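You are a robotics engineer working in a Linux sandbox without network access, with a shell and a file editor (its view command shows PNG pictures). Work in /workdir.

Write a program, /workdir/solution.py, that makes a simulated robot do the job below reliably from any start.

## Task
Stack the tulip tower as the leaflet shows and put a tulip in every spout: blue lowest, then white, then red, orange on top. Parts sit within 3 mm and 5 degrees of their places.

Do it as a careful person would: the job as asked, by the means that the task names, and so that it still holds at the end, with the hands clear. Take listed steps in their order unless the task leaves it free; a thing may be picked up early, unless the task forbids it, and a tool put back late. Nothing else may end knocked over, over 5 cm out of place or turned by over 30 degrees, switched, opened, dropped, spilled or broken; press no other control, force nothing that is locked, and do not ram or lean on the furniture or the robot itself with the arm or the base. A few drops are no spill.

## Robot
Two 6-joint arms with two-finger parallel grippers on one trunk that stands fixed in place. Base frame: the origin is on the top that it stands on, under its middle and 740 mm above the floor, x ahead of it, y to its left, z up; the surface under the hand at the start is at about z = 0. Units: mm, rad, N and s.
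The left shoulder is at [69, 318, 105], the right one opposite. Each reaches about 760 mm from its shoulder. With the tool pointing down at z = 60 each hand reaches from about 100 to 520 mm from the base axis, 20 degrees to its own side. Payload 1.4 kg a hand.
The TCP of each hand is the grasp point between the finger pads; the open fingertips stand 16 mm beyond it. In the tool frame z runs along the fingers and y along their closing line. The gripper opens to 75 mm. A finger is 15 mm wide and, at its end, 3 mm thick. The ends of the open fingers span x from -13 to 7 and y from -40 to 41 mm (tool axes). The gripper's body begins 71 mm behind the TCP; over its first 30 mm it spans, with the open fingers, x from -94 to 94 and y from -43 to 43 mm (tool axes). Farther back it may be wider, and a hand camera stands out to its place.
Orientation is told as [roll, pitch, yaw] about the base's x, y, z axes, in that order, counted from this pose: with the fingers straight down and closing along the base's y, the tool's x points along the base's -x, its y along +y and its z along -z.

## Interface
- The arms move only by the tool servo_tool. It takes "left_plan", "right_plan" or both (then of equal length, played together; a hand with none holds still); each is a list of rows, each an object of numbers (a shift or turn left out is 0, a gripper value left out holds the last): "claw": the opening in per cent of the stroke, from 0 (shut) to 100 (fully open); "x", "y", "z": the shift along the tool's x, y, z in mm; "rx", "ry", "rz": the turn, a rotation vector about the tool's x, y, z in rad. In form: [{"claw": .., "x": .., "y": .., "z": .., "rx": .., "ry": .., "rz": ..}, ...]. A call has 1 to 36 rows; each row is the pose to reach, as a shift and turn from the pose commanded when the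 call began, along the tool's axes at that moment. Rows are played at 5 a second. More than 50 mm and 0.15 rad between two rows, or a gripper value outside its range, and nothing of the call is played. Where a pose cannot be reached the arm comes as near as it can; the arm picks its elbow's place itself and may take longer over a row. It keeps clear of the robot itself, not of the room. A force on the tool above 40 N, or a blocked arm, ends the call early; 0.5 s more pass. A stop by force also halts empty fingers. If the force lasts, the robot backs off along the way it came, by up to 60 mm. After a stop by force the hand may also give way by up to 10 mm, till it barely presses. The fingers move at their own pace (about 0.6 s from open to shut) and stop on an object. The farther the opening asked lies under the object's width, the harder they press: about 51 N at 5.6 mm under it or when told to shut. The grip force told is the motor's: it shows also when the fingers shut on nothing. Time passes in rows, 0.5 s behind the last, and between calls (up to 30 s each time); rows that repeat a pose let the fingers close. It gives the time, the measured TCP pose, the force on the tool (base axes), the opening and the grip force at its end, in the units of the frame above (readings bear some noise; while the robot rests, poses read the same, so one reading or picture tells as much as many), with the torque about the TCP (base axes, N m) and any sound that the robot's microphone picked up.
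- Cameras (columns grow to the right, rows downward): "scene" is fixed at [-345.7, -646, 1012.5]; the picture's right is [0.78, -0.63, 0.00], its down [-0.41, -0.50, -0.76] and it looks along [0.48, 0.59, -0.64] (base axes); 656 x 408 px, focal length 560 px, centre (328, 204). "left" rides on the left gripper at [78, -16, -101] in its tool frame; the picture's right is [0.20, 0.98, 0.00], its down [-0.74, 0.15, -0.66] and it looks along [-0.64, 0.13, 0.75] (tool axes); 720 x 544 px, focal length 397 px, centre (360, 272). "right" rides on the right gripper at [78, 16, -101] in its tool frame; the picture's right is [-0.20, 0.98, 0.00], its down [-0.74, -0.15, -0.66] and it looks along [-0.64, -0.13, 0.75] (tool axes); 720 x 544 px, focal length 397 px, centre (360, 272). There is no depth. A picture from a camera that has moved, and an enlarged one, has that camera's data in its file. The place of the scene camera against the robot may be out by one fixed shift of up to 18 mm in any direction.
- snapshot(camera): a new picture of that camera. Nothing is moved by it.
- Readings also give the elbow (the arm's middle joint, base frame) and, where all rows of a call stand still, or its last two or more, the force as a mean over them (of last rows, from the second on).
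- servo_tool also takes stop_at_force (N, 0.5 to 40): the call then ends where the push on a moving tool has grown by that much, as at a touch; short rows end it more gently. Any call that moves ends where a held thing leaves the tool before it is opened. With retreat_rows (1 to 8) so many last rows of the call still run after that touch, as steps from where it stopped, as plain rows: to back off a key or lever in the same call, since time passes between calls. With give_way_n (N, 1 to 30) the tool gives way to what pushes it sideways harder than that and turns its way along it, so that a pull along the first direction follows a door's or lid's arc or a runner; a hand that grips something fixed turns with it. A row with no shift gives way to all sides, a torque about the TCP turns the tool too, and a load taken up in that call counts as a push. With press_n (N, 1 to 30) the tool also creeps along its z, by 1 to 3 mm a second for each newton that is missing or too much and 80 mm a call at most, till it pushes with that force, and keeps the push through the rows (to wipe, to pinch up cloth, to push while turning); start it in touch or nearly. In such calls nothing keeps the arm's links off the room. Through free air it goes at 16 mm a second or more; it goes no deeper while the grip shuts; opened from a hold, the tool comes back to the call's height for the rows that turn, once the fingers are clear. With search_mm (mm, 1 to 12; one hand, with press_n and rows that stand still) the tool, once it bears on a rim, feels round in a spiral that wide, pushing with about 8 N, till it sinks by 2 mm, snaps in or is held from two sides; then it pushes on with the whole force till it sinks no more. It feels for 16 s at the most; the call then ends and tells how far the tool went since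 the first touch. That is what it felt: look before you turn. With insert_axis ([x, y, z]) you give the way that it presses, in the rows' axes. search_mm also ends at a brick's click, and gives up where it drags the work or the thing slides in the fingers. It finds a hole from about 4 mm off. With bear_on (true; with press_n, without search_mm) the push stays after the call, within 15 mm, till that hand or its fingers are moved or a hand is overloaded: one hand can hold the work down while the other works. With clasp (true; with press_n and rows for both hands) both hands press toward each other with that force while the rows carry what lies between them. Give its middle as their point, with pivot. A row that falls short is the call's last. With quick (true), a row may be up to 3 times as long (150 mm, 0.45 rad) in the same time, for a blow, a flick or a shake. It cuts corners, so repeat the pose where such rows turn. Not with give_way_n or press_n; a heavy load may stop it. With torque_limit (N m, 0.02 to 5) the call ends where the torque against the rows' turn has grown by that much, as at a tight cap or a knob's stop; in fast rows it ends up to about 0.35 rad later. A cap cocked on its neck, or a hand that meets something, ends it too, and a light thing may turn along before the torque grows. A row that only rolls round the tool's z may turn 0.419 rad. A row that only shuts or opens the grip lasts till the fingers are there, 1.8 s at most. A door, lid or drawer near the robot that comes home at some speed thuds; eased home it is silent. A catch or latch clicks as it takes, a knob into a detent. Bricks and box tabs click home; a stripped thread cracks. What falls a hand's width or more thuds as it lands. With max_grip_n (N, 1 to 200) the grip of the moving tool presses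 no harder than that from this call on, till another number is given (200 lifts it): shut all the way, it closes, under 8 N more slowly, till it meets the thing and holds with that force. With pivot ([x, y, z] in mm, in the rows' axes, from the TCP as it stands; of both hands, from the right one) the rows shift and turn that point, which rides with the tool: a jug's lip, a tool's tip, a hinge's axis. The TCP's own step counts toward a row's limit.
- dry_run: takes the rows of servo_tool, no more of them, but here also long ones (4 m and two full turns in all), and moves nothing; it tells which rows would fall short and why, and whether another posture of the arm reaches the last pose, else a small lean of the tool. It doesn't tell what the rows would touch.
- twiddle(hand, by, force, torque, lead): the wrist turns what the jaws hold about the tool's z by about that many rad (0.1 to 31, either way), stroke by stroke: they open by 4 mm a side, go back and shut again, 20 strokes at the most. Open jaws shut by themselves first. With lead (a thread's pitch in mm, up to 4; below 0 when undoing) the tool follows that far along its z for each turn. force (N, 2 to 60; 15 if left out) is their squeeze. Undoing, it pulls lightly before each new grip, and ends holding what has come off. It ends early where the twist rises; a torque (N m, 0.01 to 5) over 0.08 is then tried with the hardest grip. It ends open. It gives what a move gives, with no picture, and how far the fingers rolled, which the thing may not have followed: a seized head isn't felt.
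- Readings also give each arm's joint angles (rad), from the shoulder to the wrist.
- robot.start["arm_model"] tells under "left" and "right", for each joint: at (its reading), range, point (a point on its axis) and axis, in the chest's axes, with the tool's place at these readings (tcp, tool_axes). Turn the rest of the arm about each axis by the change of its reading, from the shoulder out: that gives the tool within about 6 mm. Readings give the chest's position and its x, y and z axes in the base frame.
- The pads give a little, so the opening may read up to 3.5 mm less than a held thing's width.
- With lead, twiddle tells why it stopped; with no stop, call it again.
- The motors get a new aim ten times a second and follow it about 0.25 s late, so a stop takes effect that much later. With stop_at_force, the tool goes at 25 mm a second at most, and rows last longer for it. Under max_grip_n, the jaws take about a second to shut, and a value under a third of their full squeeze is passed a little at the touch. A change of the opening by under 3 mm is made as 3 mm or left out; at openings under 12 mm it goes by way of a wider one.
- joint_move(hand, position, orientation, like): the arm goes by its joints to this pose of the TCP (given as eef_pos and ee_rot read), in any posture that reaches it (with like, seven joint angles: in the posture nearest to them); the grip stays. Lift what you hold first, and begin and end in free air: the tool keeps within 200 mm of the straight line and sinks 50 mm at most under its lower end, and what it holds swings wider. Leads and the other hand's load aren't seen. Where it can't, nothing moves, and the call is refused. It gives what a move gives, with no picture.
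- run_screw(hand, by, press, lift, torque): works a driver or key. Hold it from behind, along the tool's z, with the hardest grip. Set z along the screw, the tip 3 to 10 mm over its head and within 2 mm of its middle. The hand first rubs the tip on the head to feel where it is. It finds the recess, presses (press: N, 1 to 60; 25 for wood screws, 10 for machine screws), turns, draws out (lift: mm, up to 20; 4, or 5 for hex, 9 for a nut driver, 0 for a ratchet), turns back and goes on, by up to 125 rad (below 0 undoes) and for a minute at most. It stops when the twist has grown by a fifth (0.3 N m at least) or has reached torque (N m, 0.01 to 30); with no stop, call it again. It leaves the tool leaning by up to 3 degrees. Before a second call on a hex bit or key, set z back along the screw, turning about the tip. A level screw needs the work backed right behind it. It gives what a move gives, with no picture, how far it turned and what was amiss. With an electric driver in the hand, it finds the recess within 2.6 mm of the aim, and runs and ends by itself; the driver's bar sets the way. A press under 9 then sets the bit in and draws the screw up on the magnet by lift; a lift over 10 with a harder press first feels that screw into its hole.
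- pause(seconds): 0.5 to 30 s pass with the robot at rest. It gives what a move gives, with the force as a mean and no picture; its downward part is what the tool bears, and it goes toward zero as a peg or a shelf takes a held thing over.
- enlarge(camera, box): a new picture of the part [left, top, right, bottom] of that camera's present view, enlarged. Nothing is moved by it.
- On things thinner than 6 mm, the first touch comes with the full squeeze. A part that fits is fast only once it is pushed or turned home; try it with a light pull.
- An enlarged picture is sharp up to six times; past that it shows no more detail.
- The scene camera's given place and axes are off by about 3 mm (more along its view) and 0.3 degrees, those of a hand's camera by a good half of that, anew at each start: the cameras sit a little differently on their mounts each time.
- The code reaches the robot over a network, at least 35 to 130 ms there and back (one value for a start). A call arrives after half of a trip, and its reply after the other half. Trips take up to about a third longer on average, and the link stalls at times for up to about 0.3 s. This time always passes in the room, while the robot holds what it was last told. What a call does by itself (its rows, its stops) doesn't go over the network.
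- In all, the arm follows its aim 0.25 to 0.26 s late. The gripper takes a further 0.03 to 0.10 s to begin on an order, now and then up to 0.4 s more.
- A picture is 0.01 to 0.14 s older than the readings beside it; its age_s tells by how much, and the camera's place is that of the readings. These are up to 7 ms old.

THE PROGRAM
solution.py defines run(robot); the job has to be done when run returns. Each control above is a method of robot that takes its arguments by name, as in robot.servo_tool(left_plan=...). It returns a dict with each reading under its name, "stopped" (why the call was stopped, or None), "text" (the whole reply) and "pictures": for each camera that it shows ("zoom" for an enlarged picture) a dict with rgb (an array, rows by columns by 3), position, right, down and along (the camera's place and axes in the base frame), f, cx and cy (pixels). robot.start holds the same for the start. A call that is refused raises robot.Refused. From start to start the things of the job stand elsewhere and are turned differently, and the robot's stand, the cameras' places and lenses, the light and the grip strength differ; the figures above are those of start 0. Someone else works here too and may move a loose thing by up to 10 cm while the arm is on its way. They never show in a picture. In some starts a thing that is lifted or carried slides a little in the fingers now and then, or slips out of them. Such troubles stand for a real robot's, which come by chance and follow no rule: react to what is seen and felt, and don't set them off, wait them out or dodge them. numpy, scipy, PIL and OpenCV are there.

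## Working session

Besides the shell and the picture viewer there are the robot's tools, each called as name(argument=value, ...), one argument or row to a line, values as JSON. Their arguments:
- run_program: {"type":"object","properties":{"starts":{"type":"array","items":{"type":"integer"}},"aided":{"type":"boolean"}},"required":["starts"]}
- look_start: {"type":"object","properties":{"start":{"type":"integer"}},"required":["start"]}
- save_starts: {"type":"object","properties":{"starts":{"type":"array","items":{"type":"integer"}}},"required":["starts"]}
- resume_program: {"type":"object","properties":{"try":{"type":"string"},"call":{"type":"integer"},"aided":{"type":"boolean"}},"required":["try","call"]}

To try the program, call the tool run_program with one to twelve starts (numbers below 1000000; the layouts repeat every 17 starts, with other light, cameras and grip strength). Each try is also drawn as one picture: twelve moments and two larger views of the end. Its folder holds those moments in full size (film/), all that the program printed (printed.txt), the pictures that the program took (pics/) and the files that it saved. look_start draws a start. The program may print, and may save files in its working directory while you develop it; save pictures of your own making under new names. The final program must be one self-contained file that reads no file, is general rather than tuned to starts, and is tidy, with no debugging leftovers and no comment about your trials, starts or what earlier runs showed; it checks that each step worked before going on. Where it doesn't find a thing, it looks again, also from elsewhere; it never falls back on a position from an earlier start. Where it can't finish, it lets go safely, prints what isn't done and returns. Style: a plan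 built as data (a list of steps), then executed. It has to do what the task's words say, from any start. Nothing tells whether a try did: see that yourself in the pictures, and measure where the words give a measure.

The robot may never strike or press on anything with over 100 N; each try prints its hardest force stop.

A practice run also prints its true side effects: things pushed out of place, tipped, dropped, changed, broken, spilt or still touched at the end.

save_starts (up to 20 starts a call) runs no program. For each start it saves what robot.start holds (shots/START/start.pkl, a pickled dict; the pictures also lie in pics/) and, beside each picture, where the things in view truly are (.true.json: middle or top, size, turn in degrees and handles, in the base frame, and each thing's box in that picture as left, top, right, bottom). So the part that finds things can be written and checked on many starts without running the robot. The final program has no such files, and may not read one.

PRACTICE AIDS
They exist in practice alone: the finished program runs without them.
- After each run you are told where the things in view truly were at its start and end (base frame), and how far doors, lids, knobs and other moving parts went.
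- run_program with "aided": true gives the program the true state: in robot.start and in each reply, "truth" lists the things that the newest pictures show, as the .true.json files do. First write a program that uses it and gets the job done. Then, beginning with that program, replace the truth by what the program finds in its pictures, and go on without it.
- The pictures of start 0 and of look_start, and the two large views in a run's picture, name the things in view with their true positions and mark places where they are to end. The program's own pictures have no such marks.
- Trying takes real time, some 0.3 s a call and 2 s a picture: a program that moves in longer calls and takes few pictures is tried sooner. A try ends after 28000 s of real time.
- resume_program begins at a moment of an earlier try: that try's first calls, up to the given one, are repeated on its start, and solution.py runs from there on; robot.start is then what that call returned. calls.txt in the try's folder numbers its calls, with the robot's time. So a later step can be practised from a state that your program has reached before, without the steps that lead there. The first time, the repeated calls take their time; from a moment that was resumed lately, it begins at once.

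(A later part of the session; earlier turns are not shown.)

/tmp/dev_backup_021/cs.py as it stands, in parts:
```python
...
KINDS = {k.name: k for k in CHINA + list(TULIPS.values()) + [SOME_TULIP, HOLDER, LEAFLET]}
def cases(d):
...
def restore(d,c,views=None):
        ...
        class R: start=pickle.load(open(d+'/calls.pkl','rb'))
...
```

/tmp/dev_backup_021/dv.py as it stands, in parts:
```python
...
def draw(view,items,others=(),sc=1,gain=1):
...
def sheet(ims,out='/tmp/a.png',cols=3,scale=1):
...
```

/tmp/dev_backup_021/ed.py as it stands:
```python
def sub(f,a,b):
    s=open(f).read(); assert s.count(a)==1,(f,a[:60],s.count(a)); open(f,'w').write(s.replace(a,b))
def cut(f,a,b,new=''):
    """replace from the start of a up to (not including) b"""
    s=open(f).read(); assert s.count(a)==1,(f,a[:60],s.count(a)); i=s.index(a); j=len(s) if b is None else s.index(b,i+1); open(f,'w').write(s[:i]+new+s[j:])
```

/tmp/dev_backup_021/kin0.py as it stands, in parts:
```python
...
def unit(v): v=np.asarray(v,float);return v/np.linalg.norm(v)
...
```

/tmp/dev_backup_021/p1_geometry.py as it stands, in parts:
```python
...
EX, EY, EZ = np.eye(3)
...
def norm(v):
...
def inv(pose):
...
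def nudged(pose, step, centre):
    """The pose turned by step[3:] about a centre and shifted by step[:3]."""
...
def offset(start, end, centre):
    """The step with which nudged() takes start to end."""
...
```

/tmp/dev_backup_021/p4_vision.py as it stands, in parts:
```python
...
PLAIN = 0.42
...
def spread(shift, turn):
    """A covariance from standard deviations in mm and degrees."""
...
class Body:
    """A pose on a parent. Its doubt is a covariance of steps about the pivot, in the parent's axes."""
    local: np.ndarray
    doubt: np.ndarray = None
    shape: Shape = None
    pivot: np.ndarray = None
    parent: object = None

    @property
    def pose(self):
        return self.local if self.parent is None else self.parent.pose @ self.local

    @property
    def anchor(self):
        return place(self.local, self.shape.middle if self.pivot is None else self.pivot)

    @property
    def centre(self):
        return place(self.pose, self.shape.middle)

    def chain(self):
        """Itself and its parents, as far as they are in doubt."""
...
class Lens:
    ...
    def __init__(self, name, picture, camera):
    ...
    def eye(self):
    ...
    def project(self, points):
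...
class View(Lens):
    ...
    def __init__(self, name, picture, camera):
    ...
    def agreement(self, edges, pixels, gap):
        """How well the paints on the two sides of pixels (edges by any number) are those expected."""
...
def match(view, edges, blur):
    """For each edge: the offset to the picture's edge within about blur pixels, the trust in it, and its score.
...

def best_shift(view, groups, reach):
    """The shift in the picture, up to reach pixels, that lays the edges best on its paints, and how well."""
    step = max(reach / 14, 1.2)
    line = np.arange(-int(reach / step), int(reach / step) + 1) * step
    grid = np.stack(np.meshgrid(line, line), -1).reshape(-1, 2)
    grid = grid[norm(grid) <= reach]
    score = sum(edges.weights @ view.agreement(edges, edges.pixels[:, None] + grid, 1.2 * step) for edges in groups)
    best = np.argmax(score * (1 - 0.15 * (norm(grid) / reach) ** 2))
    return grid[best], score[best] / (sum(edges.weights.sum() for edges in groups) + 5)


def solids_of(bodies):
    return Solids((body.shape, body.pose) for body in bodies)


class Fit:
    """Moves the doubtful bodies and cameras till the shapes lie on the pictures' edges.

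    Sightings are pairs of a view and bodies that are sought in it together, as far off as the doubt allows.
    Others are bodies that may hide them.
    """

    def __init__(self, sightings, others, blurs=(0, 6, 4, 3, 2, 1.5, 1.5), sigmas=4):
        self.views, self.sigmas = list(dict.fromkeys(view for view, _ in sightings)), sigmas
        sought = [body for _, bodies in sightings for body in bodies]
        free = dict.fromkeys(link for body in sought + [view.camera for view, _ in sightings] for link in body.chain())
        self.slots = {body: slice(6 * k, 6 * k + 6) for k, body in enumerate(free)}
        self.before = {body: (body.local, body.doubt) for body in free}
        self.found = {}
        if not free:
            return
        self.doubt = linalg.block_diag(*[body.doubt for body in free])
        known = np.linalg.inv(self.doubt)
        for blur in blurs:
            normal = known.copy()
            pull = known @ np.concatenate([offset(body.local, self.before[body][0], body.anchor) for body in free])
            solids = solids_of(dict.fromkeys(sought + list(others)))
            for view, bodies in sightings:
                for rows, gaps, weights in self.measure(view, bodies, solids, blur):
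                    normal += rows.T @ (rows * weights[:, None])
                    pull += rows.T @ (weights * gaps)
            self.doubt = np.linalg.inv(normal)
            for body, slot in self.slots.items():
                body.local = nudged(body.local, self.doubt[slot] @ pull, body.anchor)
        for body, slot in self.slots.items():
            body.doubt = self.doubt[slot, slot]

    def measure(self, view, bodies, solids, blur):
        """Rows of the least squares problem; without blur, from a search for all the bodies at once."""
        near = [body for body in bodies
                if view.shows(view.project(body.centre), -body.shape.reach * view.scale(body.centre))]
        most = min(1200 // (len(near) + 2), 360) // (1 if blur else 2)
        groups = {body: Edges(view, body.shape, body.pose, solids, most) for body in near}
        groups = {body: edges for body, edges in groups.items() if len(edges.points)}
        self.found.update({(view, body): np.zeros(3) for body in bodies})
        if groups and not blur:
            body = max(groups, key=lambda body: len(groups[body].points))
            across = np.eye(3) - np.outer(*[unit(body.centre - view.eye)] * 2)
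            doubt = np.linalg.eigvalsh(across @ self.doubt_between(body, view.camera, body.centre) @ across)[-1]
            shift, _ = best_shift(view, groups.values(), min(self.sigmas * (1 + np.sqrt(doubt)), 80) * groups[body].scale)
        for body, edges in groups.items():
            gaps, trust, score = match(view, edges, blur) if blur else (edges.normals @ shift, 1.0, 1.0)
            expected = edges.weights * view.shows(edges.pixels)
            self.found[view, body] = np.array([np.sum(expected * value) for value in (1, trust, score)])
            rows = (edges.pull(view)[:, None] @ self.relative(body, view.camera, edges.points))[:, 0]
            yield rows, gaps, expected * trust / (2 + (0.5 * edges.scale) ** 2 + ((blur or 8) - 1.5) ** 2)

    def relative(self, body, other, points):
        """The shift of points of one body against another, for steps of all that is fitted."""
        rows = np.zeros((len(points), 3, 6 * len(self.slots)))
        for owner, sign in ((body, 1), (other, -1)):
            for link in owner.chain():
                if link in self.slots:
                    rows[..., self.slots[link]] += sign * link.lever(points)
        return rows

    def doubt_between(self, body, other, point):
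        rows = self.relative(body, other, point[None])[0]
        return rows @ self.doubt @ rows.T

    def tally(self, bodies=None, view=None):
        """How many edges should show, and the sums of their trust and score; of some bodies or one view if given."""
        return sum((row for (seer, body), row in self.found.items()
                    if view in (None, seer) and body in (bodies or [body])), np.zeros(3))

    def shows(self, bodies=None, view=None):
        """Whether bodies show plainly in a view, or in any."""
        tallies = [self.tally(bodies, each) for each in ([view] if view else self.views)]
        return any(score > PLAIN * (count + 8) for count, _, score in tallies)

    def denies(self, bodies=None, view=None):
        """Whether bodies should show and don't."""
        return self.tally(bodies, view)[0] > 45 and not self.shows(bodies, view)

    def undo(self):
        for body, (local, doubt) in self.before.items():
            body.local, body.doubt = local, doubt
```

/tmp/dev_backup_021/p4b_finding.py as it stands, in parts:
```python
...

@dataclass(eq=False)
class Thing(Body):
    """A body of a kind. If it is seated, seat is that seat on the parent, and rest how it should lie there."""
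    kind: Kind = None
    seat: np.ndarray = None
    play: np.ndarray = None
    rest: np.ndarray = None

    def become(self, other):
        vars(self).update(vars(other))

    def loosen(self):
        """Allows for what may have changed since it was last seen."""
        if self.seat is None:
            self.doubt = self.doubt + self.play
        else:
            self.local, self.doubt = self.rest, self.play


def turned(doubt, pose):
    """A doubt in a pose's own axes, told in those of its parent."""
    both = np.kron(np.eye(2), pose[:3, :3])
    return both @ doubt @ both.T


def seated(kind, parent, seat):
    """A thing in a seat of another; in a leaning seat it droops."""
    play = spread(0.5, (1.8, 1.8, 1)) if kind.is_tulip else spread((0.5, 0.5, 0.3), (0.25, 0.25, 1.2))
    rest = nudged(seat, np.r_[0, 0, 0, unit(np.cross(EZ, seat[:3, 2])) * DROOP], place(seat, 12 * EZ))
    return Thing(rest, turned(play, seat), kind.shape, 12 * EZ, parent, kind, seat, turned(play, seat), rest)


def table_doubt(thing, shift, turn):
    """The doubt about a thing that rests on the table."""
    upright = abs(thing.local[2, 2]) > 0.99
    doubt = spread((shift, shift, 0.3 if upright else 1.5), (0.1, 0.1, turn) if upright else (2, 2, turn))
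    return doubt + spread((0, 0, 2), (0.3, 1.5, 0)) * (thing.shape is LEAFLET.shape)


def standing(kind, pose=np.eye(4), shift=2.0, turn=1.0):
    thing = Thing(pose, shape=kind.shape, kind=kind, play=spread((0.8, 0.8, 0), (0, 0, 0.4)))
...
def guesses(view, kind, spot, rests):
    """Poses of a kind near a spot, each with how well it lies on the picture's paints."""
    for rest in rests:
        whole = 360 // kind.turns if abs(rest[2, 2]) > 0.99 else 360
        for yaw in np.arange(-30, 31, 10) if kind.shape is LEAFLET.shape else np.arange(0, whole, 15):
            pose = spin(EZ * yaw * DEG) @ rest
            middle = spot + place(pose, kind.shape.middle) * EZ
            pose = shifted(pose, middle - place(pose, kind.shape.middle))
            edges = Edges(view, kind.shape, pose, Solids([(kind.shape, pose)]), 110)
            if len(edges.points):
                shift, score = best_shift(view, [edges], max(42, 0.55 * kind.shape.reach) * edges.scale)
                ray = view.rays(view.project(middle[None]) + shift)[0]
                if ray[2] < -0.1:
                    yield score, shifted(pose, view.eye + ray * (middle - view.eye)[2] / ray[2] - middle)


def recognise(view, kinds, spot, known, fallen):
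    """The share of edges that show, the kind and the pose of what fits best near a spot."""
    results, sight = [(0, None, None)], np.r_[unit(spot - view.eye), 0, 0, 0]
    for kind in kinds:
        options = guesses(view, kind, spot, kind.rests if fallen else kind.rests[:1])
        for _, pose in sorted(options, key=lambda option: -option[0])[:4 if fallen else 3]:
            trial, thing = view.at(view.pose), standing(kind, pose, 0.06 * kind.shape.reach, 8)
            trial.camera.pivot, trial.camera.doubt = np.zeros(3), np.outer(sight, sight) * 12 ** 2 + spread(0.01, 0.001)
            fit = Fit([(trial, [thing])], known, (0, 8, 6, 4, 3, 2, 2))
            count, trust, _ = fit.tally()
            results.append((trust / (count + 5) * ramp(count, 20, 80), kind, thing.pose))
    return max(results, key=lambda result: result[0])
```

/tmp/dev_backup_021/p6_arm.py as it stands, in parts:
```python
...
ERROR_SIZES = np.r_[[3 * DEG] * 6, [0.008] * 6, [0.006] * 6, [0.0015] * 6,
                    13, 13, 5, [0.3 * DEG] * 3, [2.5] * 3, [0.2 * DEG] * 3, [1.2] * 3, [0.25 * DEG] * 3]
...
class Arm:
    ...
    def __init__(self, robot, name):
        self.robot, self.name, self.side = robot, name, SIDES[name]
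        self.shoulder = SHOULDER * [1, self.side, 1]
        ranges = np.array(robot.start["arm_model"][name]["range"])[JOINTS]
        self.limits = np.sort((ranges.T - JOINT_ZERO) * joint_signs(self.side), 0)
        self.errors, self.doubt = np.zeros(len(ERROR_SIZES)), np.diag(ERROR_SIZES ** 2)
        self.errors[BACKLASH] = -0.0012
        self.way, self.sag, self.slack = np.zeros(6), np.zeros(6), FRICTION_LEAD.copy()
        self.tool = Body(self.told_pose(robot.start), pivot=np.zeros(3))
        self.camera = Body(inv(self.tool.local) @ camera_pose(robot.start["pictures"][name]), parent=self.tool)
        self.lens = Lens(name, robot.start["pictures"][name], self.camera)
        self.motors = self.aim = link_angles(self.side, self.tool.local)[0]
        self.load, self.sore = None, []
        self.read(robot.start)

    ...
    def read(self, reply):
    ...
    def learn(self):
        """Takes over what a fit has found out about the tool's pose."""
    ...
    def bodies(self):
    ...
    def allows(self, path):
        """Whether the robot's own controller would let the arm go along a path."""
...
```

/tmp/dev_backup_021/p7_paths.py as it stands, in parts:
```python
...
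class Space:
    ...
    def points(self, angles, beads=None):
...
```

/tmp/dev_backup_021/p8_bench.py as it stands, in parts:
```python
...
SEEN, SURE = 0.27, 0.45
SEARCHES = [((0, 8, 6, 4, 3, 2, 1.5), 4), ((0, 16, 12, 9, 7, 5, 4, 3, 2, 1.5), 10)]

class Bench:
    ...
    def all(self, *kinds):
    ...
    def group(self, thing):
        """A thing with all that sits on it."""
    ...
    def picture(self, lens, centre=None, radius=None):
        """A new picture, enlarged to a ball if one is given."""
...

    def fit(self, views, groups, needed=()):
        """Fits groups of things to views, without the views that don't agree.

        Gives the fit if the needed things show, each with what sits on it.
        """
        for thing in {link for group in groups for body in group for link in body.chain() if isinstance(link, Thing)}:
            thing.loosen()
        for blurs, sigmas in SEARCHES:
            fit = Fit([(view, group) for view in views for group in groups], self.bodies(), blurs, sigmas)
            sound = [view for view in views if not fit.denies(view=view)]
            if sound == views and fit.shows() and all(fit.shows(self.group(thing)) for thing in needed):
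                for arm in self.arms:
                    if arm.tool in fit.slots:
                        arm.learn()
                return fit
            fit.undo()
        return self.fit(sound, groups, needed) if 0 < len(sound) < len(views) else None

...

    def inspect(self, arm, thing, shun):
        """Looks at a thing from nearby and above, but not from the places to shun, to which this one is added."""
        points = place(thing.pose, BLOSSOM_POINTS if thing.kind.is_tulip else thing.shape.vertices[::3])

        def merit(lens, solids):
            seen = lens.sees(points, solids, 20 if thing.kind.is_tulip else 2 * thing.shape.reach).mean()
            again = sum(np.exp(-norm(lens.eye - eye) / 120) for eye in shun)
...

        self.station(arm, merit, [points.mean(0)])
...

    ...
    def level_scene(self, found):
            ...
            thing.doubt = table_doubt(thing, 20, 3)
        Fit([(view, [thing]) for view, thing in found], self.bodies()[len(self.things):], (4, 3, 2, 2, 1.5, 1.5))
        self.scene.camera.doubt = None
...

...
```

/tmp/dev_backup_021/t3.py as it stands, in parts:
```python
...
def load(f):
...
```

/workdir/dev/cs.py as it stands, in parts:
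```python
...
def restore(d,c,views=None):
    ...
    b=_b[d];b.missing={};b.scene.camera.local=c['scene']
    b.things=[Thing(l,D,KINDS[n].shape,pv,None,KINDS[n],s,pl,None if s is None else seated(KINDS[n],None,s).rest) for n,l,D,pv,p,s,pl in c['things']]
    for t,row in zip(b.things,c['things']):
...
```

```bash
cd /workdir/dev; python - <<'E'
from ed import *
cut('p4_vision.py','def best_shift(','def solids_of','''def best_shifts(view, groups, reach, warps=np.zeros((1, 1, 2))):
    """The shifts in the picture that lay groups of edges best on its paints, and how well they lie then.

    They share a shift of up to reach pixels, and differ by one of the warps (groups by any number).
    """
    step = max(reach / 14, 1.2)
    half = int(reach / step)
    cells = np.indices((2 * half + 1,) * 2).reshape(2, -1).T
    grid, score = (cells - half) * step, 0
    for edges, warp in zip(groups, warps):
        field = edges.weights @ view.agreement(edges, edges.pixels[:, None] + grid, 1.2 * step)
        score += ndimage.map_coordinates(field.reshape(2 * half + 1, -1), (cells[:, None] + warp / step).T, order=1,
                                         mode="nearest")
    warp, cell = np.unravel_index(np.argmax(score * (1 - 0.15 * (norm(grid) / reach) ** 2)), score.shape)
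    return grid[cell] + warps[:, warp], score[warp, cell] / (sum(edges.weights.sum() for edges in groups) + 5)


''')
sub('p4_vision.py','''        if groups and not blur:
            body = max(groups, key=lambda body: len(groups[body].points))
            across = np.eye(3) - np.outer(*[unit(body.centre - view.eye)] * 2)
            doubt = np.linalg.eigvalsh(across @ self.doubt_between(body, view.camera, body.centre) @ across)[-1]
            shift, _ = best_shift(view, groups.values(), min(self.sigmas * (1 + np.sqrt(doubt)), 80) * groups[body].scale)
        for body, edges in groups.items():
            gaps, trust, score = match(view, edges, blur) if blur else (edges.normals @ shift, 1.0, 1.0)
''','''        shifts = self.seek(view, groups) if groups and not blur else {}
        for body, edges in groups.items():
            gaps, trust, score = match(view, edges, blur) if blur else (edges.normals @ shifts[body], 1.0, 1.0)
''')
cut('p4_vision.py','    def doubt_between(','    def tally','')
sub('p4_vision.py','''    def relative(self''','''    def seek(self, view, groups):
        """The shift in the picture of each body's edges, from among those that the doubt allows."""
        steps = np.random.default_rng(0).multivariate_normal(0 * self.doubt[0], self.doubt, 120, check_valid="ignore")
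        steps *= np.linspace(0, 1, len(steps))[:, None] ** 0.3 * self.sigmas / 3
        middles = {body: edges.points.mean(0)[None] for body, edges in groups.items()}
        moves = np.array([view.project(middle + steps @ self.relative(body, view.camera, middle)[0].T)
                          - view.project(middle) for body, middle in middles.items()])
        sizes = [edges.weights.sum() for edges in groups.values()]
        common, scale = np.average(moves, 0, sizes), np.average([edges.scale for edges in groups.values()], 0, sizes)
        reach = min(self.sigmas * scale + 3 * common.std(0).max(), 80 * scale)
        return dict(zip(groups, best_shifts(view, groups.values(), reach, moves - common)[0]))

    def relative(self''')
sub('p4b_finding.py','shift, score = best_shift(','shift, score = best_shifts(')
E
grep -n "doubt_between\|best_shift" p*.py; cat > f1.py <<'E'
"""first-fit robustness: random arm errors on recorded survey views"""
from cs import *
import sys
def sc(f,v=None): t=f.tally(None,v); return t[2]/(t[0]+8)
rng=np.random.default_rng(1);tot=[]
for d in sys.argv[1:]:
    cs_=[];
    for c in cases(d):
        if 'survey' in c['stack'] or 'read_holder' in c['stack']: cs_.append(c)
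        else: break
    first=cs_[0];txt=''
    for c in cs_:
        if len(c['views'])!=1 or c['views'][0][0]=='scene' or 'read_holder' in c['stack']: continue
        c2=dict(c,things=first['things'],groups=first['groups']);name=c['views'][0][0];k=0 if name=='left' else 1
        res=[];views=None
        for t in range(5):
            arms=list(c['arms']);e,D,m,w,g,l=arms[k];e0,D0=first['arms'][k][:2]
            ref=cs_[-1]['arms'][k][0]
            arms[k]=((e0 if t==0 else ref+rng.normal(size=len(e))*ERROR_SIZES*1.1),D0,m,w,g,l)
            b,views,groups,needed=restore(d,dict(c2,arms=arms),views);t0=time.process_time()
            for th in b.things: th.loosen()
            f=Fit([(views[0],groups[0])],b.bodies(),*SEARCHES[0][:2])
            den=sum(f.denies([x]) for x in groups[0] if not x.kind.is_tulip)
            res.append((sc(f),den,b.arms[k].tool.pose,time.process_time()-t0))
        best=max(res,key=lambda r:r[0]);ok=[norm(r[2][:3,3]-best[2][:3,3])<4 for r in res];tot+=ok
        txt+=' |%s %.2f '%(name[0],best[0])+' '.join(('+' if o and r[0]>best[0]-.05 else '%s%.2f/%d'%('~' if o else 'X',r[0],r[1])) for o,r in zip(ok,res))
    print(d[-11:],txt,'%.1fs'%res[0][3],flush=True)
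print(np.mean(tot),len(tot))
E
export OMP_NUM_THREADS=1 OPENBLAS_NUM_THREADS=1; sleep 120; python f1.py ../runs/021_start{0,27,3,2} ../runs/020_start*
```

```text
p4_vision.py:200:def best_shifts(view, groups, reach, warps=np.zeros((1, 1, 2))):
p4_vision.py:279:        return dict(zip(groups, best_shifts(view, groups.values(), reach, moves - common)[0]))
p4b_finding.py:94:                shift, score = best_shifts(view, [edges], max(42, 0.55 * kind.shape.reach) * edges.scale)
/021_start0  |l 0.67 + + + X0.43/4 X0.43/4 |l 0.71 + + + + + |l 0.64 + + X0.35/0 ~0.58/0 X0.52/1 |r 0.71 + + + X0.28/0 X0.56/1 |r 0.69 X0.66/1 X0.54/3 + + X0.62/1 |r 0.57 + + X0.42/0 X0.51/0 + 0.6s
021_start27  |l 0.80 + + + + X0.43/1 |l 0.58 + X0.48/4 X0.57/1 X0.29/3 X0.56/1 |l 0.64 + X0.36/2 + X0.53/1 ~0.46/3 |r 0.70 + X0.44/4 X0.46/4 X0.57/2 X0.48/4 |r 0.68 + X0.18/4 + X0.55/1 + |r 0.72 + + + + + |r 0.72 + X0.34/1 X0.52/2 X0.48/2 + 0.3s
/021_start3  |l 0.69 X0.53/1 X0.57/1 X0.42/2 X0.37/3 + |l 0.69 X0.65/1 X0.32/1 X0.44/3 + X0.35/2 |l 0.67 + ~0.52/1 X0.27/4 X0.27/4 X0.29/4 |r 0.75 + X0.72/0 + + X0.54/3 |r 0.74 + + + X0.32/3 + |r 0.71 X0.37/2 X0.19/6 + + + 0.4s
/021_start2  |l 0.67 + + + X0.51/0 + |l 0.73 + X0.41/2 + + + |l 0.64 + X0.52/1 + ~0.58/1 ~0.59/1 |r 0.69 X0.56/1 + + X0.57/0 + |r 0.62 X0.56/1 X0.59/1 X0.50/1 + X0.15/3 |r 0.70 + + + + + |l 0.65 + + X0.13/3 X0.62/0 + |r 0.68 + X0.65/1 X0.42/4 X0.46/3 X0.68/0 0.4s
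/020_start1  |l 0.67 + X0.61/1 + X0.39/2 + |l 0.62 + X0.10/1 X0.08/4 + X0.11/4 |l 0.64 + + X0.35/4 X0.51/2 + |r 0.64 + X0.24/3 + X0.26/0 X0.27/3 |r 0.62 + + X0.08/4 X0.21/5 + |r 0.60 + + + + X0.21/1 0.2s
020_start22  |l 0.72 + X0.48/3 + X0.43/3 + |l 0.76 X0.66/2 ~0.71/1 X0.15/3 X0.57/2 + |l 0.75 + + X0.55/2 X0.70/1 X0.27/4 |r 0.75 + + ~0.69/0 + + |r 0.76 + X0.34/0 X0.54/1 X0.31/0 X0.44/0 |r 0.66 + X0.52/3 X0.52/3 + X0.44/5 0.4s
/020_start6  |l 0.77 + X0.42/3 X0.43/3 + + |l 0.78 + + X0.25/2 X0.48/1 X0.22/3 |l 0.61 + X0.36/2 + X0.25/2 ~0.55/0 |r 0.65 + + X0.14/0 X0.08/3 X0.45/0 |r 0.71 + + + + + |r 0.57 + X0.16/4 X0.18/3 X0.57/2 + 0.4s
/020_start8  |l 0.75 + + + + ~0.69/0 |l 0.75 + X0.43/2 X0.38/4 ~0.64/1 X0.44/1 |l 0.75 X0.56/1 + X0.41/2 + X0.22/3 |r 0.71 + + + + + |r 0.64 X0.58/1 X0.32/4 X0.48/3 ~0.59/1 + |r 0.72 + X0.52/3 + X0.47/4 X0.63/2 |l 0.69 X0.52/1 X0.27/2 + ~0.47/1 X0.25/1 0.2s
0.5615384615384615 260
```

```bash
cd /workdir/dev; python - <<'E'
from ed import *
sub('p4_vision.py','''    def __init__(self, sightings, others, blurs=(0, 6, 4, 3, 2, 1.5, 1.5), sigmas=4):
        self.views, self.sigmas = list(dict.fromkeys(view for view, _ in sightings)), sigmas
''','''    def __init__(self, sightings, others, scopes, blurs, seed=0):
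        self.views, self.rng = list(dict.fromkeys(view for view, _ in sightings)), np.random.default_rng(seed)
''')
sub('p4_vision.py','''        self.doubt = linalg.block_diag(*[body.doubt for body in free])
        known = np.linalg.inv(self.doubt)
        for blur in blurs:
''','''        self.doubt = linalg.block_diag(*[body.doubt for body in free])
        known = np.linalg.inv(self.doubt)
        for scope, blur in [(scope, 0) for scope in scopes] + [(0, blur) for blur in blurs]:
''')
sub('p4_vision.py','''self.measure(view, bodies, solids, blur):''','''self.measure(view, bodies, solids, scope, blur):''')
sub('p4_vision.py','''            self.doubt = np.linalg.inv(normal)
            for body, slot in self.slots.items():
                body.local = nudged(body.local, self.doubt[slot] @ pull, body.anchor)
        for body, slot in self.slots.items():
            body.doubt = self.doubt[slot, slot]
''','''            doubt = np.linalg.inv(normal)
            for body, slot in self.slots.items():
                body.local, body.doubt = nudged(body.local, doubt[slot] @ pull, body.anchor), doubt[slot, slot]
''')
sub('p4_vision.py','def measure(self, view, bodies, solids, blur):','def measure(self, view, bodies, solids, scope, blur):')
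sub('p4_vision.py','self.seek(view, groups) if groups and not blur','self.seek(view, groups, scope) if groups and scope')
sub('p4_vision.py','def seek(self, view, groups):','def seek(self, view, groups, scope):')
sub('p4_vision.py','''np.random.default_rng(0).multivariate_normal(''','''self.rng.multivariate_normal(''')
sub('p4_vision.py','''** 0.3 * self.sigmas / 3''','''** 0.3 * scope * 1.3''')
sub('p4_vision.py','''min(self.sigmas * scale + 3 * common.std(0).max(), 80 * scale)''','''min(4 * scope * scale + 3 * common.std(0).max(), 100 * scale)''')
E
cat > f1.py <<'E'
"""first-fit robustness: random arm errors on recorded survey views"""
from cs import *
import sys
def sc(f,v=None): t=f.tally(None,v); return t[2]/(t[0]+8)
DIRS=['../runs/021_start%d'%k for k in (0,27,3,2)]+['../runs/020_start%d'%k for k in (1,22,6,8)]
def trials(n=3,size=1.0):
  rng=np.random.default_rng(1)
  for d in DIRS:
    cs_=[];
    for c in cases(d):
        if 'survey' in c['stack'] or 'read_holder' in c['stack']: cs_.append(c)
        else: break
    first=cs_[0]
    for c in cs_:
        if len(c['views'])!=1 or c['views'][0][0]=='scene' or 'read_holder' in c['stack']: continue
        c2=dict(c,things=first['things'],groups=first['groups']);name=c['views'][0][0];k=0 if name=='left' else 1
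        views=None
        for t in range(n):
            arms=list(c['arms']);e,D,m,w,g,l=arms[k];e0,D0=first['arms'][k][:2]
            arms[k]=((e0 if t==0 else cs_[-1]['arms'][k][0]+rng.normal(size=len(e))*ERROR_SIZES*size),D0,m,w,g,l)
            b,views,groups,needed=restore(d,dict(c2,arms=arms),views)
            for th in b.things: th.loosen()
            yield (d[-11:],c['k']),t,b,views,groups
if __name__=='__main__':
  V=eval(sys.argv[1]);R={};T=np.zeros(len(V))
  for key,t,b,views,groups in trials():
    for i,v in enumerate(V):
        t0=time.process_time();f=Fit([(views[0],groups[0])],b.bodies(),*v);T[i]+=time.process_time()-t0
        R.setdefault(key,[]).append((i,t,sc(f),sum(f.denies([x]) for x in groups[0] if not x.kind.is_tulip)));f.undo()
  pickle.dump(R,open('/tmp/f1_%d.pkl'%len(sys.argv[1]),'wb'))
  for i,v in enumerate(V):
    ok=np.array([(r[1],r[2]>max(x[2] for x in rs)-.06) for rs in R.values() for r in rs if r[0]==i])
    print(v,'real %.2f synth %.2f'%(ok[ok[:,0]==0,1].mean(),ok[ok[:,0]>0,1].mean()),'%.2fs'%(T[i]/len(ok)))
E
export OMP_NUM_THREADS=1 OPENBLAS_NUM_THREADS=1; pgrep -af cases.py; (python f1.py "[((1,),(8,6,4,3,2,1.5)),((1,.4),(8,6,4,3,2,1.5)),((1,.5,.25,.12),(6,4,3,2,1.5))]" > /tmp/o1.txt &); python f1.py "[((1,.7,.5,.3,.2,.1),(6,4,3,2,1.5)),((1,.4,.15),(12,9,7,5,4,3,2,1.5))]"; cat /tmp/o1.txt
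```

```text
((1, 0.7, 0.5, 0.3, 0.2, 0.1), (6, 4, 3, 2, 1.5)) real 0.92 synth 0.72 0.78s
((1, 0.4, 0.15), (12, 9, 7, 5, 4, 3, 2, 1.5)) real 1.00 synth 0.78 0.68s
```

```bash
sleep 20; cat /tmp/o1.txt; cd /workdir/dev; python - <<'E'
import pickle,glob
for f in glob.glob('/tmp/f1_*.pkl'):
    R=pickle.load(open(f,'rb'));print(f)
    for k,rs in R.items():
        m=max(r[2] for r in rs)
        if sum(r[2]<m-.06 for r in rs)>=2: print(k,'%.2f'%m,' '.join('%d%d:%.2f/%d'%r for r in rs if r[2]<m-.06))
E
```

```text
((1,), (8, 6, 4, 3, 2, 1.5)) real 0.79 synth 0.53 0.40s
((1, 0.4), (8, 6, 4, 3, 2, 1.5)) real 0.90 synth 0.68 0.49s
((1, 0.5, 0.25, 0.12), (6, 4, 3, 2, 1.5)) real 0.92 synth 0.69 0.61s
/tmp/f1_80.pkl
('/021_start0', 1) 0.70 01:0.49/0 11:0.49/0 21:0.45/2 02:0.49/1 12:0.47/2 22:0.43/3
('/021_start0', 4) 0.69 00:0.62/1 01:0.59/2 02:0.54/3
('/021_start0', 5) 0.57 02:0.47/0 12:0.46/0
('021_start27', 1) 0.66 01:0.33/3 11:0.34/3 21:0.22/3 02:0.45/4 12:0.42/4 22:0.42/4
('021_start27', 2) 0.64 02:0.18/0 12:0.17/0 22:0.18/0
('021_start27', 3) 0.70 01:0.58/1 11:0.61/1 21:0.59/1 02:0.49/3 12:0.50/3 22:0.49/3
('021_start27', 6) 0.72 01:0.48/2 11:0.47/2 21:0.46/2
('/021_start3', 0) 0.69 00:0.58/1 10:0.60/1 20:0.59/1 02:0.51/2
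('/021_start3', 1) 0.72 00:0.65/1 20:0.65/1 01:0.54/0 02:0.44/1 12:0.43/1 22:0.35/2
('/021_start3', 3) 0.76 02:0.66/2 12:0.69/2 22:0.64/3
('/021_start3', 4) 0.74 02:0.65/1 12:0.65/1
('/021_start2', 0) 0.67 02:0.60/0 12:0.60/0 22:0.60/0
('/021_start2', 1) 0.72 01:0.31/2 11:0.41/1 21:0.30/2 02:0.63/1
('/021_start2', 2) 0.64 12:0.58/1 22:0.58/1
('/021_start2', 3) 0.63 00:0.54/1 10:0.54/1 20:0.54/1 01:0.40/1 11:0.49/0 21:0.48/0 22:0.56/0
('/021_start2', 4) 0.68 00:0.53/1 10:0.53/1 20:0.53/1 01:0.50/1 11:0.52/1 21:0.52/1 02:0.51/1 22:0.53/1
('/021_start2', 6) 0.65 00:0.56/1 01:0.56/1 02:0.57/1
('/021_start2', 7) 0.68 01:0.55/1 11:0.55/1 21:0.55/1 02:0.18/2 12:0.36/2 22:0.37/2
('/020_start1', 1) 0.62 01:0.16/4 11:0.25/3 21:0.26/3 02:0.12/4 12:0.25/3 22:0.24/3
('/020_start1', 3) 0.64 10:0.57/0 01:0.47/1 11:0.50/1 21:0.50/0 02:0.56/0 12:0.54/0 22:0.56/0
('/020_start1', 4) 0.63 00:0.50/1 01:0.49/3 02:0.51/1
('020_start22', 0) 0.72 02:0.48/3 12:0.48/3 22:0.49/3
('020_start22', 2) 0.75 02:0.61/2 12:0.62/2 22:0.63/2
('020_start22', 3) 0.75 01:0.66/0 11:0.68/0 21:0.64/0
('020_start22', 4) 0.76 02:0.34/0 22:0.47/0
('/020_start6', 1) 0.78 01:0.10/4 11:0.11/3 21:0.09/4 02:0.42/1 12:0.46/0 22:0.46/0
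('/020_start6', 4) 0.71 01:0.51/0 02:0.32/0 22:0.57/0
('/020_start8', 2) 0.75 00:0.55/1 02:0.33/3 12:0.61/1 22:0.64/1
('/020_start8', 4) 0.65 00:0.58/1 10:0.58/1 01:0.59/1 11:0.59/1 02:0.58/1 12:0.58/1
('/020_start8', 5) 0.72 02:0.52/4 12:0.52/4
/tmp/f1_70.pkl
('/021_start0', 1) 0.71 01:0.44/3 11:0.52/1 02:0.44/3 12:0.53/1
('021_start27', 1) 0.65 01:0.39/3 11:0.34/3 02:0.42/3 12:0.45/4
('021_start27', 2) 0.63 02:0.19/0 12:0.20/0
('021_start27', 3) 0.70 01:0.57/1 02:0.49/3 12:0.50/3
('021_start27', 6) 0.72 01:0.47/2 11:0.50/2
('/021_start3', 1) 0.72 02:0.36/2 12:0.50/1
('/021_start3', 3) 0.77 02:0.70/1 12:0.70/2
('/021_start2', 0) 0.67 02:0.60/0 12:0.60/0
('/021_start2', 3) 0.68 00:0.53/1 01:0.55/0 02:0.58/0 12:0.61/0
('/021_start2', 4) 0.68 00:0.54/1 01:0.46/1 11:0.52/1 02:0.53/1
('/021_start2', 7) 0.68 02:0.46/3 12:0.38/2
('/020_start1', 1) 0.62 01:0.15/3 11:0.25/3 02:0.14/4 12:0.26/3
('/020_start1', 3) 0.63 00:0.39/2 01:0.51/0 11:0.48/0 02:0.56/0 12:0.54/0
('020_start22', 0) 0.72 02:0.48/3 12:0.51/2
('020_start22', 2) 0.75 02:0.57/2 12:0.63/2
('/020_start6', 1) 0.78 01:0.10/3 11:0.10/3 02:0.52/0 12:0.50/0
```

```bash
cd /workdir/dev; cat > f2.py <<'E'
from f1 import *
W={(('021_start27',1),1),(('/020_start6',1),1),(('/021_start2',4),0),(('021_start27',3),2)};ims=[]
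for key,t,b,views,groups in trials():
    if (key,t) in W:
        v=views[0];items=lambda:[(x.shape,x.pose) for x in groups[0]];oth=lambda:[(x.shape,x.pose) for x in b.bodies()[len(b.things):]]
        ims.append(draw(v,items(),oth()))
        f=Fit([(v,groups[0])],b.bodies(),(1,),());ims.append(draw(v,items(),oth()));f.undo()
        f=Fit([(v,groups[0])],b.bodies(),(1,.4),(8,6,4,3,2,1.5));ims.append(draw(v,items(),oth()));f.undo()
sheet(ims,cols=3,scale=.7)
E
export OMP_NUM_THREADS=1 OPENBLAS_NUM_THREADS=1; python f2.py
```

```text
(no output)
```

View /tmp/a.png

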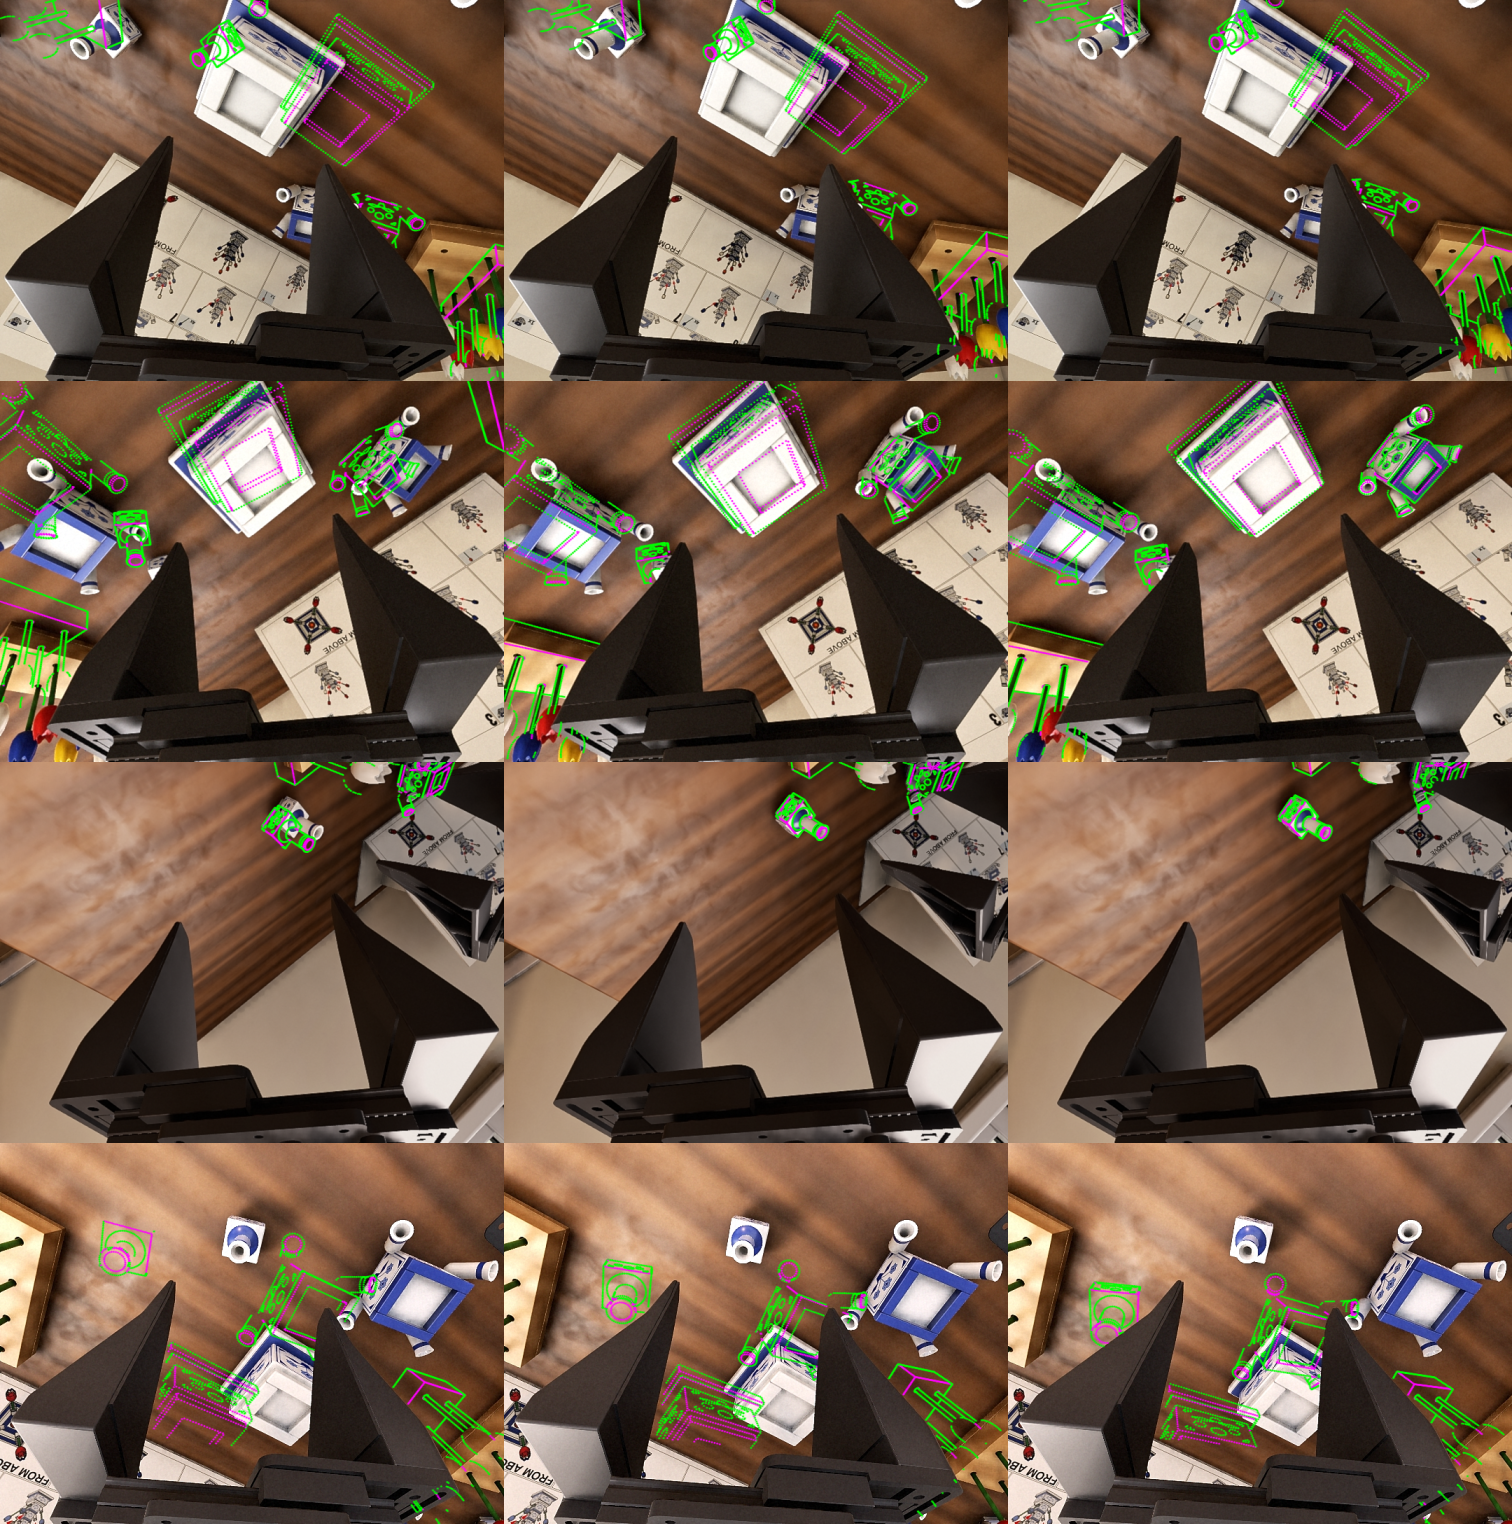

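```bash
cd /workdir/dev; python - <<'E'
from ed import *
sub('p4_vision.py','''    """A pose on a parent. Its doubt is a covariance of steps about the pivot, in the parent's axes."""
    local: np.ndarray
    doubt: np.ndarray = None
    shape: Shape = None
    pivot: np.ndarray = None
    parent: object = None
''','''    """A pose on a parent. Its doubt is a covariance of steps about the pivot, in the parent's axes.

    Its play is the doubt about what may change unseen.
    """
    local: np.ndarray
    doubt: np.ndarray = None
    shape: Shape = None
    pivot: np.ndarray = None
    parent: object = None
    play: np.ndarray = 0
''')
sub('p4b_finding.py','''    kind: Kind = None
    seat: np.ndarray = None
    play: np.ndarray = None
''','''    kind: Kind = None
    seat: np.ndarray = None
''')
sub('p4b_finding.py','''12 * EZ, parent, kind, seat, turned(play, seat), rest)''','''12 * EZ, parent, turned(play, seat), kind, seat, rest)''')
sub('p6_arm.py','''pivot=np.zeros(3))
        self.camera''','''pivot=np.zeros(3), play=spread(1.2, 0.25))
        self.camera''')
cut('p4_vision.py','class Fit:','    def measure(self','''@dataclass
class Search:
    """Coarse steps that range over shares of the doubt, then fine ones within so many pixels.

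    Slack is how many times its play is added to the doubt of a free-standing body.
    """
    scopes: tuple
    blurs: tuple
    slack: float = 0.0


class Fit:
    """Moves the doubtful bodies and cameras till the shapes lie on the pictures' edges.

    Sightings are pairs of a view and bodies that are sought in it together, as far off as the doubt allows.
    Others are bodies that may hide them.
    """

    def __init__(self, sightings, others, search):
        self.sightings, self.views = sightings, list(dict.fromkeys(view for view, _ in sightings))
        sought = [body for _, bodies in sightings for body in bodies]
        free = dict.fromkeys(link for body in sought + [view.camera for view in self.views] for link in body.chain())
        self.slots = {body: slice(6 * k, 6 * k + 6) for k, body in enumerate(free)}
        self.bodies, self.rng = dict.fromkeys(sought + list(others)), np.random.default_rng(0)
        self.before, self.found = self.state(), {}
        self.run(search)

    def state(self):
        return {body: (body.local, body.doubt) for body in self.slots}

    def restore(self, state):
        for body, (local, doubt) in state.items():
            body.local, body.doubt = local, doubt

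    def run(self, search):
        self.doubt = linalg.block_diag(*[doubt + search.slack * body.play * (body.parent is None)
                                         for body, (_, doubt) in self.before.items()])
        known, self.found = np.linalg.inv(self.doubt), {}
        for scope, blur in [(scope, 0) for scope in search.scopes] + [(0, blur) for blur in search.blurs]:
            normal, solids = known.copy(), solids_of(self.bodies)
            pull = known @ np.ravel([offset(body.local, local, body.anchor) for body, (local, _) in self.before.items()])
            for view, bodies in self.sightings:
                for rows, gaps, weights in self.measure(view, bodies, solids, scope, blur):
                    normal += rows.T @ (rows * weights[:, None])
                    pull += rows.T @ (weights * gaps)
            doubt = np.linalg.inv(normal)
            for body, slot in self.slots.items():
                body.local, body.doubt = nudged(body.local, doubt[slot] @ pull, body.anchor), doubt[slot, slot]

    def improve(self, search):
        """Searches on from the present poses, and goes back to them unless that is clearly better."""
        state, found, score = self.state(), self.found, self.score()
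        self.run(search)
        if self.score() < score + 0.015:
            self.restore(state)
            self.found = found

''')
cut('p4_vision.py','    def tally(',None,'''    def tally(self, bodies=None, view=None):
        """How many edges should show, and the sums of their trust and score; of some bodies or one view if given."""
        return sum((row for (seer, body), row in self.found.items()
                    if view in (None, seer) and (bodies is None or body in bodies)), np.zeros(3))

    def score(self, bodies=None, view=None):
        count, _, score = self.tally(bodies, view)
        return score / (count + 8)

    def shows(self, bodies=None, view=None):
        """Whether bodies show plainly in a view, or in any."""
        return any(self.score(bodies, each) > PLAIN for each in ([view] if view else self.views))

    def denies(self, bodies=None, view=None):
        """Whether bodies should show and don't."""
        return self.tally(bodies, view)[0] > 45 and not self.shows(bodies, view)

    def dissent(self, view):
        """The share of a view's edges that belong to bodies which it denies."""
        denied = [body for body in self.bodies if self.denies([body], view)]
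        return self.tally(denied, view)[0] / (self.tally(view=view)[0] + 1)
''')
sub('p4b_finding.py','known, (0, 8, 6, 4, 3, 2, 2))','known, Search((1,), (8, 6, 4, 3, 2, 2)))')
sub('p8_bench.py','''SEARCHES = [((0, 8, 6, 4, 3, 2, 1.5), 4), ((0, 16, 12, 9, 7, 5, 4, 3, 2, 1.5), 10)]''','''NEAR = Search((1,), (8, 6, 4, 3, 2, 1.5))
WIDER = [Search((1, 0.4, 0.15), (12, 9, 7, 5, 4, 3, 2, 1.5), 4), Search((2, 0.8, 0.3), (16, 12, 9, 7, 5, 4, 3, 2, 1.5), 16)]''')
cut('p8_bench.py','    def fit(self','    def inspect','''    def fit(self, views, groups, needed=(), wider=WIDER):
        """Fits groups of things to views, without the views that don't agree.

        Gives the fit if the needed things show, each with what sits on it.
        """
        for thing in {link for group in groups for body in group for link in body.chain() if isinstance(link, Thing)}:
            thing.loosen()
        fit = Fit([(view, group) for view in views for group in groups], self.bodies(), NEAR)
        wanted = [self.group(thing) for thing in needed]

        def agrees(view, dissent):
            if any(fit.denies(group, view) for group in wanted):
                return False
            return not fit.denies(view=view) and fit.dissent(view) <= dissent

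        for search in wider:
            if not (wanted and all(map(fit.shows, wanted)) and all(agrees(view, 0.15) for view in views)):
                fit.improve(search)
        sound = [view for view in views if agrees(view, 0.6 if any(fit.shows(group, view) for group in wanted) else 0.3)]
        if sound == views and all(map(fit.shows, wanted or [None])):
            for arm in self.arms:
                if arm.tool in fit.slots:
                    arm.learn()
            return fit
        fit.restore(fit.before)
        return self.fit(sound, groups, needed) if 0 < len(sound) < len(views) else None

    def orient(self, arm):
        """Finds where a hand truly is from the known things in its view. Gives that view, or None if none showed."""
        view, things = self.picture(arm.lens), [thing for thing in self.things if thing is not self.leaflet]
        return view if self.fit([view], [things], (), WIDER * (1 if self.surveyed else 2)) else None

''')
sub('p8_bench.py','''        Fit([(view, [thing]) for view, thing in found], self.bodies()[len(self.things):], (4, 3, 2, 2, 1.5, 1.5))''',
'''        sightings = [(view, self.group(thing)) for view, thing in found]
        Fit(sightings, self.bodies(), Search((), (4, 3, 2, 2, 1.5, 1.5)))''')
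sub('cs.py','''Thing(l,D,KINDS[n].shape,pv,None,KINDS[n],s,pl,None if''','''Thing(l,D,KINDS[n].shape,pv,None,pl,KINDS[n],s,None if''')
s=open('f1.py').read()
s=s[:s.index("if __name__")]+'''if __name__=='__main__':
  R={};T=0;size=float(sys.argv[1])
  for key,t,b,views,groups in trials(3,size):
    t0=time.process_time();f=Fit([(views[0],groups[0])],b.bodies(),NEAR);row=[f.score()]
    for s in WIDER*2: f.improve(s);row.append(f.score())
    T+=time.process_time()-t0;R.setdefault(key,[]).append((row,f.dissent(views[0])))
  A=[]
  for k,rs in R.items():
    m=max(r[0][-1] for r in rs)
    for t,r in enumerate(rs):
        A.append(np.array(r[0])>m-.05)
        if not A[-1][-1] or r[1]>.2: print(k,t,'best %.2f'%m,np.array(r[0]),'dissent %.2f'%r[1])
  print(np.mean(A,0),T/len(A))
'''
open('f1.py','w').write(s)
E
export OMP_NUM_THREADS=1 OPENBLAS_NUM_THREADS=1; pgrep -af cases.py; (python f1.py 0.5 > /tmp/o1.txt 2>&1 &); python f1.py 0.8; sleep 5; cat /tmp/o1.txt
```

```text
('/021_start0', 1) 1 best 0.70 [0.5  0.59 0.61 0.61 0.65] dissent 0.12
('021_start27', 1) 1 best 0.66 [0.22 0.22 0.22 0.3  0.3 ] dissent 0.40
('021_start27', 3) 2 best 0.70 [0.47 0.53 0.65 0.65 0.65] dissent 0.11
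('/021_start3', 1) 2 best 0.72 [0.47 0.56 0.61 0.61 0.61] dissent 0.09
('/021_start2', 7) 2 best 0.68 [0.17 0.37 0.52 0.52 0.52] dissent 0.31
('/020_start1', 1) 2 best 0.62 [0.19 0.19 0.25 0.25 0.25] dissent 0.73
('/020_start1', 3) 1 best 0.64 [0.31 0.32 0.32 0.32 0.53] dissent 0.00
('020_start22', 4) 2 best 0.76 [0.41 0.44 0.46 0.46 0.46] dissent 0.33
('/020_start6', 1) 1 best 0.78 [0.09 0.09 0.15 0.15 0.15] dissent 0.67
('/020_start6', 2) 0 best 0.61 [0.61 0.61 0.61 0.61 0.61] dissent 0.27
('/020_start6', 2) 1 best 0.61 [0.61 0.61 0.61 0.61 0.61] dissent 0.27
('/020_start6', 2) 2 best 0.61 [0.47 0.61 0.61 0.61 0.61] dissent 0.27
('/020_start8', 4) 0 best 0.66 [0.58 0.58 0.58 0.58 0.58] dissent 0.08
('/020_start8', 4) 2 best 0.66 [0.59 0.59 0.59 0.59 0.59] dissent 0.14
[0.69 0.87 0.91 0.92 0.93] 3.0697322941602576
('021_start27', 3) 1 best 0.70 [0.52 0.56 0.65 0.65 0.65] dissent 0.12
('021_start27', 3) 2 best 0.70 [0.5  0.52 0.6  0.6  0.6 ] dissent 0.13
('/021_start2', 4) 1 best 0.68 [0.52 0.52 0.52 0.52 0.52] dissent 0.37
('/020_start1', 3) 1 best 0.64 [0.27 0.31 0.31 0.31 0.31] dissent 0.23
('/020_start6', 2) 0 best 0.61 [0.61 0.61 0.61 0.61 0.61] dissent 0.27
('/020_start6', 2) 1 best 0.61 [0.61 0.61 0.61 0.61 0.61] dissent 0.26
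('/020_start6', 2) 2 best 0.61 [0.54 0.61 0.61 0.61 0.61] dissent 0.27
('/020_start8', 4) 0 best 0.66 [0.58 0.58 0.58 0.58 0.58] dissent 0.08
('/020_start8', 4) 2 best 0.66 [0.58 0.58 0.58 0.58 0.58] dissent 0.08
[0.85 0.94 0.95 0.96 0.96] 3.076259658051284
```

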